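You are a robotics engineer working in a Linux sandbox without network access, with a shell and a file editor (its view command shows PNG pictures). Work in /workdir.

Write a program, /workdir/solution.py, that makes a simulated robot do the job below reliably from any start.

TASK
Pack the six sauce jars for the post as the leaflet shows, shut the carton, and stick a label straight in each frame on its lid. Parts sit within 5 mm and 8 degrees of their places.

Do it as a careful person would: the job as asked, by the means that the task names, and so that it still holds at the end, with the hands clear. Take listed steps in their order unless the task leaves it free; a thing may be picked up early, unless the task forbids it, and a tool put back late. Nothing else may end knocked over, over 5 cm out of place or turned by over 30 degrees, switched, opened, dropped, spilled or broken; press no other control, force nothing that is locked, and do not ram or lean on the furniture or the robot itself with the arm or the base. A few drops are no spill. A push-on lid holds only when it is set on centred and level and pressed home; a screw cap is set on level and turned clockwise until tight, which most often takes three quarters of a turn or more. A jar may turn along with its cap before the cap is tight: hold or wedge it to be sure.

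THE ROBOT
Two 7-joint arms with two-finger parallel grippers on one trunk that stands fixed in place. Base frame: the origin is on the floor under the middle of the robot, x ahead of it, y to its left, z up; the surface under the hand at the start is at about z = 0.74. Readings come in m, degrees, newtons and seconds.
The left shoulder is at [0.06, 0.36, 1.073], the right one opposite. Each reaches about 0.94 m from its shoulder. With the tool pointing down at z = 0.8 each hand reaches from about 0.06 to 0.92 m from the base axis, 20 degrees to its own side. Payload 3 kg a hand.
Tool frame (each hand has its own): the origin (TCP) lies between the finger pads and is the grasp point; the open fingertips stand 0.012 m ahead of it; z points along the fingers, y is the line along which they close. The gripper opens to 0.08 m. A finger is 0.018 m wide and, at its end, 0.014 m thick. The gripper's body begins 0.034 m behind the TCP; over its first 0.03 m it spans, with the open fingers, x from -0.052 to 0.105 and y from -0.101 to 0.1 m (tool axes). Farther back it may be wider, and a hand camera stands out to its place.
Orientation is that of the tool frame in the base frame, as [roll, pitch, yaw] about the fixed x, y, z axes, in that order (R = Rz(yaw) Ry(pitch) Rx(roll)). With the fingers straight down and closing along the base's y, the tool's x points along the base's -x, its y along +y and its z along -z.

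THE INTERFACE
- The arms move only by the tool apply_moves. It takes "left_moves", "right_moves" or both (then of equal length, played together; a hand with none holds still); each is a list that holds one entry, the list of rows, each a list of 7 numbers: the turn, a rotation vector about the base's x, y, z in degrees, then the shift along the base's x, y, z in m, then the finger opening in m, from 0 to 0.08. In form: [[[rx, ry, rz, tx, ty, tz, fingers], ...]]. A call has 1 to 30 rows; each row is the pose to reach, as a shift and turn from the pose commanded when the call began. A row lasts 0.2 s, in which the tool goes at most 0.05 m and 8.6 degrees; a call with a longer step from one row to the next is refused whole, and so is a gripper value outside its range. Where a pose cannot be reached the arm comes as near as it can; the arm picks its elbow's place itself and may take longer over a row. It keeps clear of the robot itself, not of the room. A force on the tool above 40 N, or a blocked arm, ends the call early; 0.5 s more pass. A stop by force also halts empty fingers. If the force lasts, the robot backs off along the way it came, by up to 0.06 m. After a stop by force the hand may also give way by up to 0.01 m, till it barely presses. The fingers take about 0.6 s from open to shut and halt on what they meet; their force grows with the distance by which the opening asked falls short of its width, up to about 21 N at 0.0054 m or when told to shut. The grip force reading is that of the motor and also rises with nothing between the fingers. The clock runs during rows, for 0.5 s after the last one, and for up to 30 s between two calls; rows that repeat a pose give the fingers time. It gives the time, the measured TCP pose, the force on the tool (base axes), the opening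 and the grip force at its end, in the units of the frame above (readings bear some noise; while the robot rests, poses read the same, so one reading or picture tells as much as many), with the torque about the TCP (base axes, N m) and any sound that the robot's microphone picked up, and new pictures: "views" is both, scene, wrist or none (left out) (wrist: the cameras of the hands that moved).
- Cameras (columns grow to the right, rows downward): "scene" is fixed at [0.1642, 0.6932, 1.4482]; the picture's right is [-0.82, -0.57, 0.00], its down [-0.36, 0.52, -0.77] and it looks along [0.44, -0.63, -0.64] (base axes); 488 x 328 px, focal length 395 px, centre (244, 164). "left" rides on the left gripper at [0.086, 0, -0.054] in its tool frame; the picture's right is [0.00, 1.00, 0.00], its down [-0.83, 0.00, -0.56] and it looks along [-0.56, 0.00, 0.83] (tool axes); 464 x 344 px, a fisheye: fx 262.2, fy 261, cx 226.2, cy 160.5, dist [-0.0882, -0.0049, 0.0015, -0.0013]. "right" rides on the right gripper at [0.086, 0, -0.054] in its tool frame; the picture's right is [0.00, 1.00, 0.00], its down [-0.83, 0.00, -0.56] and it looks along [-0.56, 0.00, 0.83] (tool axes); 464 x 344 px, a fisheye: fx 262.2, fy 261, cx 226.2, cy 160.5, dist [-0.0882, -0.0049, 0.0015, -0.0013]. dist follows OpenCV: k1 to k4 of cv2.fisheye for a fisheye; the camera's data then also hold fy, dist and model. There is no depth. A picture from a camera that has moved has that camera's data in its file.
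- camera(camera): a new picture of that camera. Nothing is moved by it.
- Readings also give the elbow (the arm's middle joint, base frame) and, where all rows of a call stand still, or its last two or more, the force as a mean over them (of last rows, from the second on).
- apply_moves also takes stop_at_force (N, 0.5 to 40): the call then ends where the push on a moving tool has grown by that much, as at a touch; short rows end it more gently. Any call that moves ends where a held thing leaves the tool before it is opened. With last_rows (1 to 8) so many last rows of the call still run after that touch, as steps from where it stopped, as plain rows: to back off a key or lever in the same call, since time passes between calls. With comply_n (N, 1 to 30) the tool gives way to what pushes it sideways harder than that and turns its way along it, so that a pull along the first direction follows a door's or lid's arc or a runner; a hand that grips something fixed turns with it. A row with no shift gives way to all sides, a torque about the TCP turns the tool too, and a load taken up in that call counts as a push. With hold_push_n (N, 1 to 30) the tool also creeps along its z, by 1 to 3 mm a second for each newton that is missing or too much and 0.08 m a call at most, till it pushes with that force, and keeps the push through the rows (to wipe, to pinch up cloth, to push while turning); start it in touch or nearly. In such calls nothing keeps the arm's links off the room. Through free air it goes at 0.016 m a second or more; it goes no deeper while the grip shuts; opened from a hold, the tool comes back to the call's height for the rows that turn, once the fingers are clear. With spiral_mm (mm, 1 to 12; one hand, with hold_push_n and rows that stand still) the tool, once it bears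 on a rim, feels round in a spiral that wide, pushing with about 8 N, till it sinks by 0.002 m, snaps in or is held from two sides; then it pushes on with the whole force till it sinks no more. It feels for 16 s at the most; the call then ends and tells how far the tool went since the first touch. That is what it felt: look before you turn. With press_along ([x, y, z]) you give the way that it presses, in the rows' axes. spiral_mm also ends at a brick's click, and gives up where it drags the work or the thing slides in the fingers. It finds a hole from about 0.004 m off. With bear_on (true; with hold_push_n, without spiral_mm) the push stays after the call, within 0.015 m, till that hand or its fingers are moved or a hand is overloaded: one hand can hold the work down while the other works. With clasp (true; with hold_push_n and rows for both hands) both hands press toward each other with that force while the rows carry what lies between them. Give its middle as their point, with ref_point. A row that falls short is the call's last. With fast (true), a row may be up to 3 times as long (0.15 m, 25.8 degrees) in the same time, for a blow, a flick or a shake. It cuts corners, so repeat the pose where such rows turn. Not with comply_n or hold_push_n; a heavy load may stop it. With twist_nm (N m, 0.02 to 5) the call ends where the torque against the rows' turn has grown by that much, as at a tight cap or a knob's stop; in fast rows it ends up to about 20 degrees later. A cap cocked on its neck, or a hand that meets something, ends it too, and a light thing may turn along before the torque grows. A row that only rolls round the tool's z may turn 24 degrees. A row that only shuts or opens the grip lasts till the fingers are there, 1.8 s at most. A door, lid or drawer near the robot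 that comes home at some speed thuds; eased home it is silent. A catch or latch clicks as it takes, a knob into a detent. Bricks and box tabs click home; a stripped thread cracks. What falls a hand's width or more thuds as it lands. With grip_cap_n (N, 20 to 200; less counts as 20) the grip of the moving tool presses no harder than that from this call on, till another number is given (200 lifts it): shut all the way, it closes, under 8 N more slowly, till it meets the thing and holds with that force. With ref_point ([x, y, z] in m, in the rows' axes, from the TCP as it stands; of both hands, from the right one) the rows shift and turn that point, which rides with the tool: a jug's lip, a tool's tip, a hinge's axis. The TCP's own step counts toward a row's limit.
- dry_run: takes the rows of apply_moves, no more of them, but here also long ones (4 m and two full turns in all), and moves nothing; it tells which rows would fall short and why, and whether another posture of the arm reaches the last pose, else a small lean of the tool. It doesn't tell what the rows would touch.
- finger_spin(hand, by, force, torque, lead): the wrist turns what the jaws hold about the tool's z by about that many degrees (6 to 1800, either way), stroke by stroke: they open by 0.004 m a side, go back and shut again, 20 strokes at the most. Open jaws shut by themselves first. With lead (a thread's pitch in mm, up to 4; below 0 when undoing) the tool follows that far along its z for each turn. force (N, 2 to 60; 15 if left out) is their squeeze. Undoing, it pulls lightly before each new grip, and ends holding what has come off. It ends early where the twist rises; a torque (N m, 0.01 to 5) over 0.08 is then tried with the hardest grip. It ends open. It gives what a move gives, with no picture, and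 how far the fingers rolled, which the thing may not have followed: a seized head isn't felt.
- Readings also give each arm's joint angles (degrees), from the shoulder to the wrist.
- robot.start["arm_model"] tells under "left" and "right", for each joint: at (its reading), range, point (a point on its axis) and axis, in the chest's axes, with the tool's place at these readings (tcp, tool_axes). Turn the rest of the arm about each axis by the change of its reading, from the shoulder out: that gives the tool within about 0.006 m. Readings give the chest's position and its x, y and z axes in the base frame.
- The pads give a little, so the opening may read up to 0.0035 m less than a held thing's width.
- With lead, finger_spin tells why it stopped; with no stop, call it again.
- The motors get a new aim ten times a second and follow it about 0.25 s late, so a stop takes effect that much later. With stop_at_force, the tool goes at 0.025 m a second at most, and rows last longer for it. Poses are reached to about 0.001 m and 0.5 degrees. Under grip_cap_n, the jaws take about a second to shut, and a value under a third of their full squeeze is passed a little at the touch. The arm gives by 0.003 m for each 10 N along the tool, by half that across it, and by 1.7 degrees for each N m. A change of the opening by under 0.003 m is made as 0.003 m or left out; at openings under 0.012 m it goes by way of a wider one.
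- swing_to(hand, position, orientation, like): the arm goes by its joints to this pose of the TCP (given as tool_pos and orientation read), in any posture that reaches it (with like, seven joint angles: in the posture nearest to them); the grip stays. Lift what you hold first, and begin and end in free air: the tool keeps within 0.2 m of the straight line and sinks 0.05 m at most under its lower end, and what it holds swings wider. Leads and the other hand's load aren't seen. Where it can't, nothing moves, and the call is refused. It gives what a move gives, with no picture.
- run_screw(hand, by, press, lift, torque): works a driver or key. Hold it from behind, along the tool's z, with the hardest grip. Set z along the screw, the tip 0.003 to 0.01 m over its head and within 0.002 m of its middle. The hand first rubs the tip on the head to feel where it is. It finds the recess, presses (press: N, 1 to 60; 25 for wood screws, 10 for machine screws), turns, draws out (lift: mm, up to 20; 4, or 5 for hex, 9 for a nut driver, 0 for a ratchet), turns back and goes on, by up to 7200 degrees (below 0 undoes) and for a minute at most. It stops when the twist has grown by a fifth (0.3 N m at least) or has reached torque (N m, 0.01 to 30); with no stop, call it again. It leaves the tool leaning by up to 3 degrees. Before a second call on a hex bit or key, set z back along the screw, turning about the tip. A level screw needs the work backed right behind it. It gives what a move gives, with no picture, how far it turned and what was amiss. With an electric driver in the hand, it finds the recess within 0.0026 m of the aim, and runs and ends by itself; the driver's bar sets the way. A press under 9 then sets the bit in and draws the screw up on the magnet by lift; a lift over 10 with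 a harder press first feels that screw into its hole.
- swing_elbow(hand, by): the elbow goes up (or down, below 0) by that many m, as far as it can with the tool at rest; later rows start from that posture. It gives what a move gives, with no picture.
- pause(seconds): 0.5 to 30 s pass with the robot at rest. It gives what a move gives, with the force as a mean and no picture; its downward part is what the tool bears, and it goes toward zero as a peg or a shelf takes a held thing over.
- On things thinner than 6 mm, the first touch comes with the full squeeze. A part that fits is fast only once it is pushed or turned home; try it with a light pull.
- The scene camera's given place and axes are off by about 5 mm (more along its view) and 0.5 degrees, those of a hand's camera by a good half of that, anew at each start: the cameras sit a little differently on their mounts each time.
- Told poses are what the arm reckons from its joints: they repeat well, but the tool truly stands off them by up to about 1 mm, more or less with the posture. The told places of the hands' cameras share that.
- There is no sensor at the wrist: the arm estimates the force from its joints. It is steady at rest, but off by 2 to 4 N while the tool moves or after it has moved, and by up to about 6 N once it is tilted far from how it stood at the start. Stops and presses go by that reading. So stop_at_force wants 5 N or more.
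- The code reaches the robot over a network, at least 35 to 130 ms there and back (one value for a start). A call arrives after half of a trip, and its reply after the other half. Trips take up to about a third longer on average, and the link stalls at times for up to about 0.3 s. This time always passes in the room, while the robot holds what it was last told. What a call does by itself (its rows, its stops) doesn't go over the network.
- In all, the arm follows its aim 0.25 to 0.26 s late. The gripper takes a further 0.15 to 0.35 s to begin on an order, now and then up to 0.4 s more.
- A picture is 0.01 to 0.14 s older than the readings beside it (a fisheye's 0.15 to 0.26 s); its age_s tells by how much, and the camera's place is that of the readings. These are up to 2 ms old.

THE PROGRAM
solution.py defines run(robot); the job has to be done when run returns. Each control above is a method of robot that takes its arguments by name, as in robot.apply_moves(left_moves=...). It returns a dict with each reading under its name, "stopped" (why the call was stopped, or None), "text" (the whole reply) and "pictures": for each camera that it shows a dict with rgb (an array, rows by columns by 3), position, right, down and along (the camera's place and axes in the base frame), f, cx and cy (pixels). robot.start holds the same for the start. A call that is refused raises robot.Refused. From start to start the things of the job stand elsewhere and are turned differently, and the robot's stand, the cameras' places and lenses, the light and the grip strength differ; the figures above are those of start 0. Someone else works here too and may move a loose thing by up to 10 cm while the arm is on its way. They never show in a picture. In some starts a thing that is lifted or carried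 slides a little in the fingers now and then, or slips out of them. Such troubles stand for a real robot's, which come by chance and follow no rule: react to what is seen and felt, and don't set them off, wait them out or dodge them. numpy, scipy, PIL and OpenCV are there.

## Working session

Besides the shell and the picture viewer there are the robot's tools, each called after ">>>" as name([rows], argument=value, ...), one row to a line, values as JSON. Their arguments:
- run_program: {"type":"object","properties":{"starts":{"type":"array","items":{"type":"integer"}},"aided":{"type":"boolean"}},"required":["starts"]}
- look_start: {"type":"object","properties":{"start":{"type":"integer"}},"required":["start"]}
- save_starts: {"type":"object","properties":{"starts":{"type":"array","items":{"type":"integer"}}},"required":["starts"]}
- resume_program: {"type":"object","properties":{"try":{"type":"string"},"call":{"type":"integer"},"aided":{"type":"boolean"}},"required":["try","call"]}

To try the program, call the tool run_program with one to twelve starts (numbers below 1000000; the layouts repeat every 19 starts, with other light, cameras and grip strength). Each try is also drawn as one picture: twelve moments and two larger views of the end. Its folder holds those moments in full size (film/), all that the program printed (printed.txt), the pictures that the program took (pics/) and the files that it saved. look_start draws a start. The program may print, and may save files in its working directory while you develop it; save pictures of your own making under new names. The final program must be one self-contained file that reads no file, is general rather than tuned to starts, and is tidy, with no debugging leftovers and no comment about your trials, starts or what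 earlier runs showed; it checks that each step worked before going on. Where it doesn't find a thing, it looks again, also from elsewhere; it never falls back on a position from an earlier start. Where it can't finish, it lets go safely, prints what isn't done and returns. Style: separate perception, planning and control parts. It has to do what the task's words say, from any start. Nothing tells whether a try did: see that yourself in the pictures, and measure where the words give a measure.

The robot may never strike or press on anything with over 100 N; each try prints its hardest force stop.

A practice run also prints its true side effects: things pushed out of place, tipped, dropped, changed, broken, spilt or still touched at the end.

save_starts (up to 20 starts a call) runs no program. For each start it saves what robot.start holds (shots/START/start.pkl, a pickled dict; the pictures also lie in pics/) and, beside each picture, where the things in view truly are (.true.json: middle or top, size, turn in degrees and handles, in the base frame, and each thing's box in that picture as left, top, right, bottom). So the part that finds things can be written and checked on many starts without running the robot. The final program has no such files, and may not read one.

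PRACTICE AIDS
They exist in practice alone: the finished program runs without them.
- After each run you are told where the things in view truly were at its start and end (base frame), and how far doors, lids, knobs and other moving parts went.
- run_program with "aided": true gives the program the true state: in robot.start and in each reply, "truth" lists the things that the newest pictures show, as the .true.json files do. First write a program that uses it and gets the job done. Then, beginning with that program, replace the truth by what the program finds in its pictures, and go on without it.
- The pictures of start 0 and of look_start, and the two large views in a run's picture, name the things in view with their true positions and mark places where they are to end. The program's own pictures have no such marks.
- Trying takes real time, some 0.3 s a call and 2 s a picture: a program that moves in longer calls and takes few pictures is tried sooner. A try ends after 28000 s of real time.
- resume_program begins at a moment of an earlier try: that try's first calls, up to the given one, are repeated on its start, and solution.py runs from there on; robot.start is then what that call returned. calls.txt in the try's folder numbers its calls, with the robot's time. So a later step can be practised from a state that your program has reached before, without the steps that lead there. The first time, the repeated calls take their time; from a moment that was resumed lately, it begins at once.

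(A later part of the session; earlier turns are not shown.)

```bash
cd /workdir; cat dev/p3_plan.py
```

```text
# ---------------------------------------------------------------------------
# Planning 1: reach, clearance and routes
# ---------------------------------------------------------------------------

SIDES = "left", "right"
OTHER_SIDE = dict(zip(SIDES, reversed(SIDES)))
SHOULDERS = {"left": np.array([0.06, 0.36, 1.073]), "right": np.array([0.06, -0.36, 1.073])}
REST_PLACES = {"left": np.array([0.42, 0.50, 1.04]), "right": np.array([0.42, -0.46, 1.04])}
ROLL_MIDDLE = {"left": -45.0, "right": 45.0}        # of the last joint, from the arm's bearing
CAMERA_PLACE, CAMERA_AXIS = np.array([0.086, 0, -0.054]), np.array([-0.563, 0, 0.826])
WIDE_OPEN, HANDS_APART = 0.08, 0.225
HAND_EXTRAS = np.array([(87, 0, 20, 20, -38), (50, 0, 20, 12, -55),         # camera and its stalk
                        (-41, 0, 11, 22, -38), (-13, 0, 65, 78, -108)]) * MM    # plug and wrist


def tool_pose(place, yaw=0.0, lean=(0, 0, 0)):
    """Fingers down and turned by yaw, then leant by a rotation vector."""
    return shift(*place) @ turn(lean, 1.0) @ turn(Z, yaw) @ DOWN


def flange_of(pose):
    return pose[:3, 3] - 0.207 * pose[:3, 2]


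def bearing(side, place):
    way = place - SHOULDERS[side]
    return np.degrees(np.arctan2(way[1], way[0]))


def split_pose(side, pose):
    """Place, yaw and lean of a tool pose; the yaw lies within the range of the last joint."""
    axis = np.cross(-Z, pose[:3, 2])
    lean = unit(axis) * np.degrees(np.arctan2(np.linalg.norm(axis), -pose[2, 2]))
    middle = bearing(side, flange_of(pose)) + ROLL_MIDDLE[side]
    return np.r_[pose[:3, 3], middle + wrap(yaw_of(turn(lean, -1.0) @ pose @ DOWN) - middle), lean]


def steps_between(side, start, goal, stride, spin):
    """Even steps to the goal, none longer than stride (m) and spin (degrees)."""
    first = split_pose(side, start)
    change = split_pose(side, goal) - first
    count = max(np.linalg.norm(change[:3]) / stride, (abs(change[3]) + np.linalg.norm(change[4:])) / spin, 1)
    shares = np.linspace(0, 1, 1 + int(np.ceil(count)))[1:]
    return [tool_pose(part[:3], part[3], part[4:]) for part in first + shares[:, None] * change]


def roll_of(side, pose):
    """How far the last joint is turned from the middle of its range."""
    return split_pose(side, pose)[3] - bearing(side, flange_of(pose)) - ROLL_MIDDLE[side]


def reach_margin(side, pose):
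    """How far a pose lies within the arm's reach, in m; a degree of roll counts as 2 mm."""
    axis, outward = pose[:3, 2], flange_of(pose) - SHOULDERS[side]
    wrist = outward - 0.088 * unit(outward - (outward @ axis) * axis)
    across = np.linalg.norm((flange_of(pose) - SHOULDERS[OTHER_SIDE[side]])[:2])
    return min(0.712 - np.linalg.norm(wrist), np.linalg.norm(wrist[:2]) - 0.207, across - 0.22,
               (148 - abs(roll_of(side, pose))) * 2 * MM)


def crowds_other_arm(side, pose):
    """Whether a pose lies so near the other arm's place of rest that this arm has to be lifted."""
    shoulder, hand = SHOULDERS[OTHER_SIDE[side]][:2], REST_PLACES[OTHER_SIDE[side]][:2]
    arm, way = hand - shoulder, flange_of(pose)[:2] - shoulder
    return np.linalg.norm(way - np.clip(way @ arm / (arm @ arm), 0, 1) * arm) < HANDS_APART


def hand_columns(opening, load=None):
    """The hand and its load as columns that reach back along the tool: middle x y, half x y, front z."""
    columns = [(*middle[:2], *half[:2], middle[2] + half[2]) for middle, half in hand_blocks(opening)]
    columns += list(HAND_EXTRAS)
    if load is not None:
        shape, grip = load
        points = apply(grip, np.vstack([shape.tops, shape.tops * (1, 1, 0)]))
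        low, high = points.min(axis=0), points.max(axis=0)
        columns.append((*(low + high)[:2] / 2, *(high - low)[:2] / 2, high[2]))
    return np.array(columns)


class Obstacles:
    """Points on the tops of things."""

    def __init__(self, things):
        clouds = [apply(thing.pose, thing.shape.tops) for thing in things]
        self.count, self.points = len(clouds), np.vstack([np.zeros((0, 3)), *clouds])
        self.owners = np.repeat(np.arange(self.count), [len(cloud) for cloud in clouds]).astype(int)

    def gaps(self, pose, columns):
        """The gap between the hand and each thing, 0.1 m at most."""
        near = (np.abs(self.points[:, :2] - pose[:2, 3]) < 0.22).all(axis=1)
        local = apply(inverse(pose), self.points[near])[:, None]
        sideways = (np.abs(local[..., :2] - columns[:, :2]) - columns[:, 2:4]).max(axis=-1)
        gaps = np.full(self.count + 1, 0.1)
        np.minimum.at(gaps, self.owners[near], np.maximum(sideways, local[..., 2] - columns[:, 4]).min(axis=1))
        return gaps


def height_over_bench(pose, columns):
    lowest = columns[:, [0, 1, 4]] @ pose[2, :3] - columns[:, 2:4] @ np.abs(pose[2, :2])
    return pose[2, 3] + lowest.min() - BENCH


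def strain(side, poses, columns, obstacles):
    """How awkward it is to hold the hand in these poses; endless if it cannot be done."""
    if any(height_over_bench(pose, columns) < 1.5 * MM for pose in poses):
        return np.inf
    margin = min(reach_margin(side, pose) for pose in poses)
    if margin < 0:
        return np.inf
    gaps = np.min([obstacles.gaps(pose, columns) for pose in poses], axis=0)
    if gaps.min() < 1.5 * MM:
        return np.inf
    roll = roll_of(side, poses[0]) + ROLL_MIDDLE[side]
    pointing, outward = poses[0][:2, 2], unit(poses[0][:2, 3] - SHOULDERS[side][:2])
    leaning = (pointing @ pointing) ** 2 * (2.5 - 2 * unit(pointing) @ outward)
    tight = 2 * np.exp(-gaps / (4 * MM)).sum() + np.exp(-margin / (15 * MM)) + crowds_other_arm(side, poses[0])
    return tight + 0.08 * (roll / 90) ** 2 + leaning


def plan_route(side, start, goal, columns, obstacles):
    """Waypoints that rise, cross and sink, as low and direct as clearance and reach allow."""
    best, best_cost, best_gap = None, np.inf, 0.0
    detours = itertools.product(np.arange(0, 0.2, 0.015), (0, 0.06, 0.12, 0.18, -0.08))
    for rise, pull in sorted(detours, key=lambda detour: 2 * detour[0] + abs(detour[1])):
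        if 2 * rise + abs(pull) >= best_cost:
            break
        height = max(start[2, 3], goal[2, 3]) + rise
        first, last = (raised(pose, height - pose[2, 3]) for pose in (start, goal))
        corners = [first, last]
        if pull:
            far = max(first[0, 3], last[0, 3]) - pull
            corners[1:1] = [shift(x=-pull if pull < 0 else min(far - pose[0, 3], 0)) @ pose for pose in corners]
        path = [first] + [pose for a, b in zip(corners, corners[1:]) for pose in steps_between(side, a, b, 0.02, 10)]
        gap = min(obstacles.gaps(pose, columns).min() for pose in path)
        margin = min(reach_margin(side, pose) for pose in path)
        cost = 2 * rise + abs(pull) + 40 * max(14 * MM - gap, 0) + 20 * max(-margin, 0)
        if cost < best_cost:
            best, best_cost, best_gap = corners + [goal], cost, gap
    if best_gap < 1 * MM:
        raise Setback("there is no clear way for the hand")
    return best


def camera_aimed(target, distance, heading, lean):
    """The tool pose whose camera faces the heading and looks straight at the target."""
    pose = turn(Z, heading) @ turn(Y, -lean) @ DOWN
    return shift(*(target - apply(pose, CAMERA_PLACE + distance * CAMERA_AXIS))) @ pose


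def plan_viewpoint(side, target, distance, swing, obstacles):
    """A pose from which to look at a place, swung round it from the arm's own side; or None."""
    options = []
    for lean, more in itertools.product((0, -12, 12, -24, 24), (1.0, 1.25, 1.5)):
        pose = camera_aimed(target, distance * more, bearing(side, target) + swing, lean)
        if pose[2, 3] > BENCH + 0.12:
            cost = strain(side, [pose], hand_columns(WIDE_OPEN), obstacles)
            options.append((cost + 0.1 * (lean / 12) ** 2 + more, pose))
    cost, pose = min(options, key=lambda option: option[0])
    return pose if np.isfinite(cost) else None


def plan_watch(side, hand, load, base, things):
    """Where the idle hand's camera sees most of a held thing and of a corner of its base; or None."""
    obstacles, options = Obstacles(things), []
    marks = [apply(thing.pose, thing.shape.points) for thing in (load, base)]
    target = (marks[0].mean(axis=0) + marks[1].mean(axis=0)) / 2
    for heading, lean, distance in itertools.product((30, 40, 50, 60, 70), (21, 29, 37), (0.33, 0.38, 0.43)):
        heading *= 1 if side == "right" else -1
        pose = camera_aimed(target, distance, heading, lean)
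        if flat_distance(pose, hand.pose) < HANDS_APART:
            continue
        eye, cost = apply(pose, CAMERA_PLACE), strain(side, [pose], hand_columns(WIDE_OPEN), obstacles)
        blockers = [hand] + [thing for thing in things if thing not in (load, base) and thing.place[2] < BENCH + MM]
        for points, weight in zip(marks, (2, 1)):
            cost += weight * np.any([thing.hides(eye, points, 0) for thing in blockers], axis=0).mean()
        options.append((cost + 2 * distance + 0.4 * np.cos(np.radians(2 * (heading - yaw_of(base.pose)))) ** 2, pose))
    cost, pose = min(options, key=lambda option: option[0], default=(np.inf, None))
    return pose if np.isfinite(cost) else None


def rest_pose(side):
    return tool_pose(REST_PLACES[side])


def sweep_poses(side):
    """Poses from which the two hand cameras together see the whole bench."""
    stops = {"left": ((0.43, 0.25, 10), (0.58, 0.10, 5), (0.72, 0.34, 0)),
             "right": ((0.41, -0.18, 10), (0.72, -0.20, 0), (0.56, -0.30, 5))}
    return [tool_pose((x, y, 1.045), 0, lean * Y) for x, y, lean in stops[side]]


# ---------------------------------------------------------------------------
# Planning 2: how each part is taken, and where it goes
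# ---------------------------------------------------------------------------

ANY_TURN, HALF_TURN = tuple(range(0, 360, 15)), (0, 180)


@dataclass
class Handling:
    """How a kind of part is handled; lengths are in m."""

    grasps: list            # tool poses in the part's frame, each with a price
    turns: tuple            # turns about its upright axis that make no difference
    approach: float         # finger openings: coming in, holding, letting go
    squeeze: float
    release: float
    width: tuple            # the range of the opening's reading while it is held
    mouth: float            # height above its seat at which it starts to enter
    push: float             # force (N) that ends the way in
    play: float             # how well it has to be aimed
    watched: bool           # whether the other hand's camera helps to aim it
    drop: float = 0.0       # it is let go so much higher, where the fingers cannot follow
    snug: float = 0.0       # on this last stretch it may bind, and takes a firmer push


def grasp(height, along=0.0, yaw=0.0, tilt=0.0):
    return shift(along * MM, 0, height * MM) @ turn(Z, yaw) @ turn(Y, tilt) @ DOWN


def round_grasps(height, extra=0.0):
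    return [(grasp(height + abs(tilt) / 15, tilt=tilt), extra + abs(tilt) / 40)
            for tilt in (0, -8, 8, -16, 16, -24, 24, -32, 32)]


def fallen_grasps(height, middle):
    """For a round part that has fallen over: aslant for standing it up, and square for moving it as it lies."""
    aslant = [(grasp(height, tilt=tilt), 6 + abs(tilt - 62) / 20) for tilt in (62, 52, 72)]
    square = [(grasp(middle, along, tilt=90) @ turn(Z, half), 6 + along / 8)
              for along in (2, 8, 11.5) for half in HALF_TURN]
    return aslant + square


def divider_grasps(offsets):
    return [(grasp(height, sense * along), (height - 30) / 8 + along / 150)
            for along in offsets for sense in (-1, 1) for height in (30, 33, 36)]


HANDLING = {
    PAD: Handling([(grasp(14), 0), (grasp(15), 0.15), (grasp(16), 0.6)], HALF_TURN, 0.048, 0.024, 0.046,
                  (0.015, 0.040), 0.042, 7, 0.0012, True),
    LONG: Handling(divider_grasps((0, 14, 28, 50, 68)), HALF_TURN, 0.018, 0.0, 0.018,
                   (0.0012, 0.005), 0.032, 8, 0.0015, True, snug=0.020),
    SHORT: Handling(divider_grasps((17, 28, 40)), HALF_TURN, 0.018, 0.0, 0.018,
                    (0.0012, 0.005), 0.034, 8, 0.0015, True, snug=0.015),
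    SLEEVE: Handling(round_grasps(45) + round_grasps(50, 2.5) + fallen_grasps(38, 24), ANY_TURN, 0.068, 0.0, 0.060,
                     (0.024, 0.045), 0.034, 7, 0.0025, False, drop=0.009),
    JAR: Handling(round_grasps(63) + fallen_grasps(48, 35), ANY_TURN, 0.060, 0.030, 0.054,
                  (0.038, 0.047), 0.048, 7, 0.0015, False),
    LID: Handling([(grasp(94, yaw=yaw), 0) for yaw in (90, -90)], (0,), 0.040, 0.0, 0.040,
                  (0.007, 0.014), 0.022, 15, 0.0010, True),
}
PAD_SEAT, LONG_SEAT, LID_SEAT = shift(z=4 * MM), shift(z=14 * MM), shift(z=24 * MM)
SHORT_SEATS = [upright(side * 31.5 * MM, 0, 14 * MM, side * 90) for side in (-1, 1)]
CELL_SEATS = [shift(x * MM, y * MM, 14 * MM) for x in (-63, 0, 63) for y in (31.5, -31.5)]
LABEL_FRAMES = (ADDRESS, shift(-55 * MM, 0, 67.2 * MM)), (FRAGILE, shift(55 * MM, 0, 67.2 * MM))


@dataclass(eq=False)
class Seat:
    """Where a part belongs, in the frame of the thing that takes it."""

    base: Thing
    offset: np.ndarray

    @property
    def pose(self):
        return self.base.pose @ self.offset


@dataclass
class Transfer:
    """An arm, a grasp, and the part's turn when it is taken."""

    side: str
    grasp: np.ndarray
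    turn: float
    cost: float


def best_turn(side, pose, tool_in_part, turns, opening, obstacles):
    """The least strain of a grasp on a part at a pose, and the part's turn that gives it."""
    columns = hand_columns(opening)
    tools = [pose @ turn(Z, angle) @ tool_in_part for angle in turns]
    return min((strain(side, [tool, raised(tool, 0.03), raised(tool, 0.09)], columns, obstacles), angle)
               for tool, angle in zip(tools, turns))


def plan_transfer(thing, goal, others, busy_side, failed=()):
    """The easiest way for one hand to take a thing and set it at the goal; or None.

    The busy hand is favoured. The arms and grasps of transfers that have failed are shunned.
    """
    way, obstacles, best = HANDLING[thing.shape], Obstacles(others), None
    for (tool_in_part, price), side in itertools.product(way.grasps, SIDES):
        price += 0.2 * (side != busy_side) + 0.4 * ((thing.place[1] > goal[1, 3] - 0.08) != (side == "left"))
        price += 0.5 * sum(old.side == side for old in failed) ** 2
        price += 0.5 * sum(old.grasp is tool_in_part for old in failed)
        if best and price >= best.cost:
            continue
        taking, angle = best_turn(side, thing.pose, tool_in_part, way.turns, way.approach, obstacles)
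        if price + taking >= (best.cost if best else np.inf):
            continue
        leaving, _ = best_turn(side, goal, tool_in_part, way.turns, way.release, obstacles)
        cost = price + taking + leaving
        if cost < (best.cost if best else np.inf):
            best = Transfer(side, tool_in_part, angle, cost)
    return best


def plan_stopover(thing, goal, others, spots, busy_side):
    """Where best to set down a thing that no hand can bring to its goal at once; or None.

    A fallen thing that cannot be stood up from where it lies is first laid where there is room for that.
    """
    def best_of(legs):
        options = []
        for stop, onward in legs:
            first = plan_transfer(thing, stop, others, busy_side)
            second = first and plan_transfer(Thing(thing.shape, stop), onward, others, first.side)
            if second:
                options.append((first.cost + second.cost, stop))
        return min(options, key=lambda option: option[0])[1] if options else None

    obstacles, footprint = Obstacles(others), np.array([[0, 0, *thing.shape.tops[:, :2].max(axis=0), 0.2]])
    rooms = sorted(((obstacles.gaps(spot, footprint).min(), spot) for spot in spots), key=lambda room: -room[0])
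    stop = best_of((spot, goal) for room, spot in rooms if room > 8 * MM)
    if stop is None and thing.lies:
        stop = best_of((spot @ lying, spot) for room, spot in rooms[:3] if room > 25 * MM
                       for lying in thing.shape.fallen.guesses)
    return stop


def way_in(shape):
    """A part's poses, from its seat, on the way in.

    A divider has little play between the walls. It dips one end in, brings that against
    the wall, which nudges the carton into line, and only then lowers the other end.
    """
    if shape not in (LONG, SHORT):
        return [shift(z=HANDLING[shape].drop - 1.5 * MM)]
    dip = np.degrees(4.5 * MM / shape.tops[:, 0].max())
    stages = (-2.5, 39, dip), (-2.5, 31.5, dip), (3, 31.5, dip), (3, 26, 0), (2, 22, 0), (2, -1.5, 0)
    return [shift(x * MM, 0, z * MM) @ turn(Y, slant) for x, z, slant in stages]


def misfit(shape, pose, wanted):
    """The largest sideways and upward miss of a part's underside, and its lean from the wanted pose."""
    offset = inverse(wanted) @ pose
    if shape.period == 0:
        points = np.zeros((1, 3))
    else:
        points = shape.tops * (1, 1, 0)
    miss = apply(offset, points) - points
    return np.linalg.norm(miss[:, :2], axis=1).max(), miss[:, 2].max(), lean_of(offset)


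# ---------------------------------------------------------------------------
# Planning 3: peeling a label off by its free end, and laying it down
# ---------------------------------------------------------------------------

class LabelMoves:
    """Tool poses in a label's frame (mm). The fingers slope down towards it and close on its faces.

    The label bends at two creases; its first third, the tab, juts out from the feeder.
    A skew swings the hand sideways in the label's plane, away from what stands near.
    """

    HALF, THIRD, BITE = 40.0, 26.7, 2.5     # the tab's end lies BITE behind the TCP
    JAW, PARTED, HOVER = 44.0, 26.0, 1.8
    LAYING_SLOPE = 70.0

    def __init__(self, side, slope, skew):
        self.side, self.slope, self.skew = side, slope, skew
        corner = 9 * abs(np.sin(np.radians(skew))) + 12 * (np.cos(np.radians(skew)) - 1)
        self.flip = turn(Z, 0 if side == "left" else 180) @ shift(z=-corner * MM) @ turn(Y, skew)
        self.along = np.array([np.cos(np.radians(slope)), -np.sin(np.radians(slope))])
        self.across = np.array([-self.along[1], self.along[0]])

    def for_laying(self):
        return LabelMoves(self.side, self.LAYING_SLOPE, self.skew)

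    def tool(self, point, slope=None):
        slope = self.slope if slope is None else slope
        return shift(0, point[0] * MM, point[1] * MM) @ turn(X, 90 - slope) @ DOWN @ self.flip

    @property
    def grip(self):
        """The pose of a straight, held label in the tool frame."""
        return inverse(self.tool((self.BITE - self.HALF, 0), 0))

    def under_tab(self, bend, jaw, back=0.0, up=0.0):
        """The lower finger under the end of the tab, which is bent up by so many degrees."""
        end = np.array([-np.cos(np.radians(bend)), np.sin(np.radians(bend))]) * self.THIRD
        end += (self.THIRD - self.HALF - back, up)
        return self.tool(end + self.BITE * self.along + jaw / 2 * self.across)

    def peeled(self, angle, up=0.0):
        """Holding the tab while the middle third rises at an angle; the far crease bends half as much."""
        angles = np.radians([angle, max(angle - (self.slope - angle) / 2, 0)])
        crease = self.THIRD * np.array([-np.cos(angles).sum(), np.sin(angles).sum()]) + (self.HALF, up)
        return self.tool(crease - (self.THIRD - self.BITE) * self.along)

    def hanging(self):
        """The held label hangs straight down over the frame's middle."""
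        return self.tool((0, 2 * self.HALF + 12), 90)

    def fingertips(self, pose):
        return apply(pose @ inverse(self.flip), 12 * MM * Z) / MM

    def laid(self, slide):
        """The label is pressed down up to its tab, as far as that leaves the lower finger clear of the lid."""
        clearance = self.fingertips(self.peeled(0) @ slide)[2] - 14 * self.along[0]
        return self.peeled(np.degrees(max(self.HOVER - clearance, -4) / self.THIRD))

    def parted(self, pressed, gap):
        """The fingers have parted from a pose in which they held the tab; the lower one has stayed at it."""
        return shift(0, *(gap / 2 * self.across + (0, 0.5)) * MM) @ pressed

    def rocked(self, pressed, grip):
        """Just beyond upright: the upper fingertip hovers over the label, and the lower one has bent the tab down."""
        overlap = np.clip(self.fingertips(inverse(grip))[1] + self.HALF, 6, 22)
        behind = np.sqrt((self.THIRD + 1) ** 2 - (overlap + 3) ** 2)
        place = self.THIRD - self.HALF - behind + self.PARTED / 2, 14 + self.HOVER
        return shift(self.fingertips(pressed)[0] * MM) @ self.tool(place, 94)

    def opened_by(self, more):
        """The step, in the tool frame, that keeps the upper finger in place while the fingers open further."""
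        return inverse(self.flip) @ shift(y=-more / 2 * MM) @ self.flip

    def dab(self, third, height):
        return LabelMoves(self.side, 90, 0).tool((third * self.THIRD, 12 + height))


def plan_label(label, frame, others):
    """The moves with the least strain that bring a label from the feeder into its frame; or None."""
    obstacles, options = Obstacles(others), []
    for side, slope, skew in itertools.product(SIDES, (60, 55, 65, 50, 45, 40), (0, -8, 8, -16, 16, -24, 24)):
        taking = LabelMoves(side, slope, skew)
        laying = taking.for_laying()
        cost = strain(side, [label.pose @ taking.under_tab(0, taking.JAW, back) for back in (14, 0)],
                      hand_columns(taking.JAW * MM), obstacles)
        cost += strain(side, [label.pose @ taking.peeled(slope, up) for up in (0, 40)], hand_columns(0), obstacles)
        cost += strain(side, [frame @ laying.peeled(angle) for angle in (15, laying.slope)], hand_columns(0), obstacles)
        rocked = frame @ laying.rocked(laying.peeled(0), laying.grip)
        cost += strain(side, [raised(rocked, 0.008)], hand_columns(0), obstacles)
        options.append((cost + abs(slope - 60) / 15 + abs(skew) / 40, taking))
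    cost, taking = min(options, key=lambda option: option[0])
    return taking if np.isfinite(cost) else None
```

```bash
cd /workdir; cat dev/p4_control.py; sed -n 1,250p dev/p5_job.py
```

```text
# ---------------------------------------------------------------------------
# Control 1: one arm with its fingers and its camera
# ---------------------------------------------------------------------------

CRUISE, CARRY = (0.04, 8), (0.025, 6)       # paces, in m and degrees a row
RISE, SLOW, PEEL, CREEP = (0.008, 2), (0.005, 2), (0.004, 2), (0.002, 1)


class Arm:
    ROWS = 30

    def __init__(self, robot, side):
        self.robot, self.side, self.mount = robot, side, Correction(MOUNT_SPREAD)
        self._read(robot.start)
        self.aim, self.asked = self.pose, self.opening      # what was last commanded
        self.load = self.grip = None                        # the held thing and its pose in the tool frame
        self.width = self.pinch = None                      # how wide it reads; its pose in the tool frame at first
        self.source = self.taken_at = None                  # its pose and the tool's when it was taken

    def _read(self, reply):
        self.pose = shift(*reply[self.side + "_tool_pos"])
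        self.pose[:3, :3] = Rotation.from_euler("xyz", reply[self.side + "_orientation"], degrees=True).as_matrix()
        self.opening, self.squeeze = reply[self.side + "_opening"], reply[self.side + "_gripper_force"]
        self.stopped = reply["stopped"] or ""

    @property
    def rests(self):
        """Whether the hand is at its place of rest, or lifted above it."""
        offset = self.aim - rest_pose(self.side)
        return np.abs(offset[:2]).max() < 0.02 and offset[2, 3] > -0.02

    def _play(self, poses, openings, **options):
        """One call. Rows count from the commanded pose, which is tracked here."""
        rows = [[*Rotation.from_matrix(pose[:3, :3] @ self.aim[:3, :3].T).as_rotvec(degrees=True),
                 *(pose[:3, 3] - self.aim[:3, 3]), opening] for pose, opening in zip(poses, openings)]
        try:
            reply = self.robot.apply_moves(**{self.side + "_moves": [np.array(rows).tolist()]}, **options)
        except self.robot.Refused as refusal:
            raise Setback(f"a move was refused ({refusal})") from refusal
        self._read(reply)
        self.asked = openings[-1]
        fell_short = "out of reach" in reply["text"]
        lag = twist_of(inverse(poses[-1]) @ self.pose)
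        self.aim = self.pose if self.stopped or fell_short else nudged(poses[-1], 0.3 * lag)
        if self.load is not None:
            self.load.pose, self.load.held_look = self.pose @ self.grip, self.load.shape.squeezed(self.opening)
        if fell_short and np.linalg.norm(lag[:3]) > 3 * MM:
            raise Setback("a pose was out of reach")

    def move(self, *goals, pace=CRUISE, opening=None, guard=None):
        """Go through the goals. With a guard (N), stop at a touch and return False."""
        opening = self.asked if opening is None else opening
        path, last = [], self.aim
        for goal in goals:
            if np.abs(goal - last).max() > 1e-4:
                path += steps_between(self.side, last, goal, *pace) + [goal] * (pace in (CRUISE, CARRY))
            last = goal
        path += [last] * (1 if pace in (CRUISE, CARRY) else 2)
        while path:
            part = path[:self.ROWS]
            self._play(part, [opening] * len(part), **({"stop_at_force": guard} if guard else {}))
            done = len(part)
            if self.load is not None and not self.holds():
                raise Setback(f"the {self.load.shape.name} slipped out of the fingers")
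            if "left the tool" in self.stopped:         # also said when a soft thing merely settles
                done = 1 + int(np.argmin([np.abs(pose - self.pose).max() for pose in part]))
                path[done:done + 1] = steps_between(self.side, self.aim, path[min(done, len(path) - 1)], *pace)
            elif self.stopped and guard:
                return False
            elif self.stopped:
                raise Setback("the hand met something on its way")
            path = path[done:]
        return True

    def set_fingers(self, opening, pose=None):
        """Open or shut, and meanwhile go to a pose that lies close by."""
        goal = self.aim if pose is None else pose
        for _ in range(2):
            poses = [self.aim, goal] + [goal] * (pose is not None)
            self._play(poses, [opening] * len(poses))
            if not self.stopped:
                return

    def shut(self, opening):
        """Close the fingers, and wait till a soft thing has stopped quivering between them."""
        for _ in range(8):
            before = self.opening
            self._play([self.aim] * 2, [opening] * 2)
            if abs(self.opening - before) < 0.5 * MM and not self.stopped:
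                return

    def take(self, thing, grip, width):
        """Note what the shut fingers should now hold; returns whether they do."""
        self.width = width
        if self.holds():
            self.load, self.grip, self.pinch = thing, grip, grip
            self.source, self.taken_at = thing.pose, self.aim
        return self.load is not None

    def holds(self):
        return self.width[0] <= self.opening <= self.width[1] and self.squeeze > 0.5

    def unload(self):
        self.load.held_look, self.load = None, None

    def let_go(self, opening):
        self.unload()
        self.set_fingers(opening)

    def columns(self, opening=None):
        load = None if self.load is None else (self.load.shape, self.grip)
        return hand_columns(max(self.opening, opening or 0.0), load)

    def look(self):
        picture = self.robot.camera(camera=self.side)["pictures"][self.side]
        return View(picture, self.pose, self.opening, self.mount)

    def watch(self, worker):
        """A picture of what the other arm is doing."""
        view = self.look()
        view.stance.freedom, view.in_the_way = OTHER_ARM_SPREAD, [hand_as_thing(worker.pose, worker.opening)]
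        return view


# ---------------------------------------------------------------------------
# Control 2: both arms, getting about the bench and looking at it
# ---------------------------------------------------------------------------

TRIES = 6
LOOK_HEIGHT = BENCH + 0.125


class Hands:
    """One arm is busy at a time. The other one rests, or watches it with its camera."""

    def __init__(self, robot, bench):
        self.arms, self.bench = {side: Arm(robot, side) for side in SIDES}, bench
        self.busy, self.idle = self.arms.values()
        self.watching = False

    @property
    def loaded(self):
        """The arm that holds something, or None."""
        return next((arm for arm in self.arms.values() if arm.load is not None), None)

    def travel(self, arm, goal, opening=WIDE_OPEN):
        """Go by a clear way; empty fingers take the given opening."""
        other = self.arms[OTHER_SIDE[arm.side]]
        if other.rests and crowds_other_arm(arm.side, goal):
            other.move(raised(rest_pose(other.side), 0.36))
        if arm.rests:
            arm.move(rest_pose(arm.side))
        opening = opening if arm.load is None else None
        obstacles = Obstacles(self.bench.besides(arm.load))
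        route = plan_route(arm.side, arm.aim, goal, arm.columns(opening), obstacles)
        arm.move(*route, pace=CRUISE if arm.load is None else CARRY, opening=opening)

    def use(self, side):
        """The arm on this side, once the other one is out of its way."""
        if side != self.busy.side:
            self.busy, self.idle = self.idle, self.busy
        self.watching = False
        if not self.idle.rests:
            self.travel(self.idle, rest_pose(self.idle.side))
        return self.busy

    def set_down(self, pose, tool):
        """Let the held thing go at a pose, which it has with the tool at the given one, and rise."""
        arm = self.use(self.loaded.side)
        thing = arm.load
        self.travel(arm, raised(tool, 0.05))
        arm.move(raised(tool, 0.015), raised(tool, -0.001), pace=SLOW, guard=7)
        arm.let_go(min(arm.opening + 0.018, WIDE_OPEN))
        thing.pose = pose
        arm.move(raised(arm.aim, 0.07), pace=RISE)

    def put_back(self):
        self.set_down(self.loaded.source, self.loaded.taken_at)

    def back_off(self, arm):
        """Rise clear with what is still held, or with open fingers."""
        for _ in range(2):
            with contextlib.suppress(Setback):
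                if arm.load is not None and not arm.holds():
                    self.bench.note_fall(arm.load, arm.source)
                    arm.unload()
                if arm.load is None and arm.opening < 0.05:
                    arm.set_fingers(arm.opening + 0.014)
                arm.move(raised(arm.pose, max(LOOK_HEIGHT - arm.pose[2, 3], 0.01)), pace=SLOW)
                return

    @contextlib.contextmanager
    def recovering(self):
        """A setback ends the block, and leaves the hands ready for another try."""
        try:
            yield
        except Setback as setback:
            print(f"Setback: {setback}.")
            for arm in self.busy, self.idle:
                self.back_off(arm)

    def withdraw(self):
        """Put back whatever is still held, and take both hands clear."""
        for _ in range(TRIES):
            with self.recovering():
                if self.loaded:
                    self.put_back()
                self.use(self.busy.side)
                self.use(self.idle.side)
                return

    def views(self):
        return [self.busy.look()] + ([self.idle.watch(self.busy)] if self.watching else [])

    def view_of(self, place, distance, swing):
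        """A list with one picture of a place, or with none if the busy arm cannot get there."""
        arm = self.use(self.busy.side)
        pose = plan_viewpoint(arm.side, place, distance, swing, Obstacles(self.bench.besides(arm.load)))
        if pose is None:
            return []
        self.travel(arm, pose)
        return [arm.look()]

    def sweep(self):
        """Pictures of the whole bench, as far as empty hands can take them."""
        views = []
        for side in (side for side in SIDES if self.arms[side].load is None):
            arm = self.use(side)
            for pose in sweep_poses(side):
                self.travel(arm, pose)
                views.append(arm.look())
        return views

    def post_watcher(self):
        """Bring the idle hand's camera to where it sees the busy hand's load over the parcel."""
        hand = hand_as_thing(self.busy.pose, self.busy.opening)
        pose = plan_watch(self.idle.side, hand, self.busy.load, self.bench.parcel, self.bench.things)
        if pose is not None:
            self.watching = True
            with contextlib.suppress(Setback):      # a view from short of that pose will do
                self.travel(self.idle, pose)

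    def take_stock(self):
        """Find all things of the job, with closer looks at doubtful ones."""
        views = self.sweep()
        for _ in range(3):
            doubtful = self.bench.take_stock(views)
            if not doubtful:
                break
            for thing in doubtful[:3]:
                self.use(min(SIDES, key=lambda side: abs(np.linalg.norm(thing.place - SHOULDERS[side]) - 0.55)))
                views += self.view_of(thing.place, 0.28, 0)

    def calibrate(self, side):
        """Learn how a hand's camera sits, from pictures of the foam pad taken from three sides."""
        pad, mount = self.bench.one(PAD), self.arms[side].mount
        for _ in range(TRIES):
            with self.recovering():
                self.use(side)
                views = [view for swing in (-70, 0, 70) for view in self.view_of(pad.place, 0.22, swing)]
                before = pad.pose, mount.pose
                fit([pad], views, others=self.bench.things, reaches=WIDE_FIT, mounts=[mount])
                if pad.support > 0.85:
                    return
                pad.pose, mount.pose = before
                self.locate(pad)
        raise Unfinished(f"the {side} camera could not be calibrated")

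    def locate(self, thing):
        """Find a thing from where the busy arm is, else from elsewhere. Returns the picture if the first one did."""
        bench, view, views = self.bench, self.busy.look(), []
        if bench.confirm(thing, [view]) or bench.search(thing, [view], 0.15):
            return view
        for swing in (0, -60, 60):
            fresh = self.view_of(thing.place, 0.30, swing)
            if fresh and (bench.confirm(thing, fresh) or bench.search(thing, fresh, 0.22)):
                return None
            views += fresh
        if (views and bench.search(thing, views, 0.15, perched=True)) or bench.search(thing, self.sweep(), 1.0):
            return None
        raise Unfinished(f"the {thing.shape.name} cannot be found")

    def locate_parcel(self):
        """Find the parcel under the held thing; returns the pictures that show it."""
        parcel, views = self.bench.parcel, self.views()
        if self.bench.confirm(parcel, views) or self.bench.search(parcel, views, 0.15):
            return views
        self.use(self.idle.side)
        self.locate(parcel)
        raise Setback(f"the {parcel.shape.name} was hidden or has been moved")


# ---------------------------------------------------------------------------
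# Control 3: bringing parts to their seats
# ---------------------------------------------------------------------------

class Packer:
    def __init__(self, hands):
        self.hands, self.bench = hands, hands.bench
        self.chosen, self.failed = None, []     # the latest transfer, and those that went wrong for this seat

    def plan(self, part, goal):
        return plan_transfer(part, goal, self.bench.besides(part), self.hands.busy.side, self.failed)

    def next_part(self, shape, goal):
        """The loose part that lies in or on the parcel, else the nearest one that a hand can bring to the goal."""
        def distance(part):
            return flat_distance(part.pose, self.bench.parcel.pose)

        parts = sorted(self.bench.loose(shape), key=distance)
        return next((part for part in parts if distance(part) < 0.11 or self.plan(part, goal)), parts[0])

    def approach(self, part, goal):
        """Bring a hand over a part, for a grasp that also suits its goal; returns the grasp and a picture."""
        view = plan = layout = None
        for attempt in range(TRIES):
            if attempt < 2 or self.bench.differs_from(layout):
                plan, layout = self.plan(part, goal), self.bench.layout()
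            if plan is None:
                break
            self.chosen = plan
            arm, tool = self.hands.use(plan.side), part.pose @ turn(Z, plan.turn) @ plan.grasp
            above = raised(tool, max(LOOK_HEIGHT - tool[2, 3], 0.06))
            if view is not None and flat_distance(arm.pose, above) < 0.02 and (arm.pose[:3, 0] @ above[:3, 0]) > 0.8:
                part.pose = part.pose @ turn(Z, plan.turn)
                arm.move(above, raised(tool, 0.032), pace=CARRY)
                return plan.grasp, view
            self.hands.travel(arm, above, HANDLING[part.shape].approach)
            view = self.hands.locate(part)
            for moved in self.bench.review([view], part.place) if view else []:
                with contextlib.suppress(Unfinished):
                    self.hands.locate(moved)
        raise Setback(f"the {part.shape.name} is not where the hand can take it")

    def pick(self, part, goal):
        """Take a part and lift it a little."""
        tool_in_part, view = self.approach(part, goal)
        arm, way = self.hands.busy, HANDLING[part.shape]
        before, views = part.pose, [arm.look()]
        if not self.bench.confirm(part, views) or flat_distance(before, part.pose) > 4 * MM:
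            raise Setback(f"the {part.shape.name} is no longer under the hand")
        self.bench.confirm(part, views + [view])
        tool = part.pose @ tool_in_part
        if not arm.move(raised(tool, 0.030), tool, pace=SLOW, guard=7):
            raise Setback(f"the fingers met something at the {part.shape.name}")
        arm.shut(way.squeeze)
        if not arm.take(part, inverse(tool_in_part), way.width):
            raise Setback(f"the fingers did not get hold of the {part.shape.name}")
        arm.move(raised(arm.aim, 0.02), pace=SLOW)

    def best_turn(self, goal):
        """The turn that the held part best has at a goal."""
        arm = self.hands.busy
        way = HANDLING[arm.load.shape]
        obstacles = Obstacles(self.bench.besides(arm.load))
        cost, angle = best_turn(arm.side, goal, inverse(arm.grip), way.turns, way.release, obstacles)
        if not np.isfinite(cost):
            raise Setback(f"the hand cannot bring the {arm.load.shape.name} to its place")
        return turn(Z, angle)

    def fetch(self, part, goal):
        """Take a part in a grasp that suits its goal. A fallen or distant one is first set on a free spot."""
        for _ in range(2):
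            if self.plan(part, goal):
                break
            spot = plan_stopover(part, goal, self.bench.besides(part), self.bench.spots, self.hands.busy.side)
            if spot is None:
                raise Unfinished(f"no hand can bring the {part.shape.name} to its place")
            self.pick(part, spot)
            spot = spot @ self.best_turn(spot)
            self.hands.set_down(spot, spot @ inverse(self.hands.busy.grip))
        self.pick(part, goal)
```

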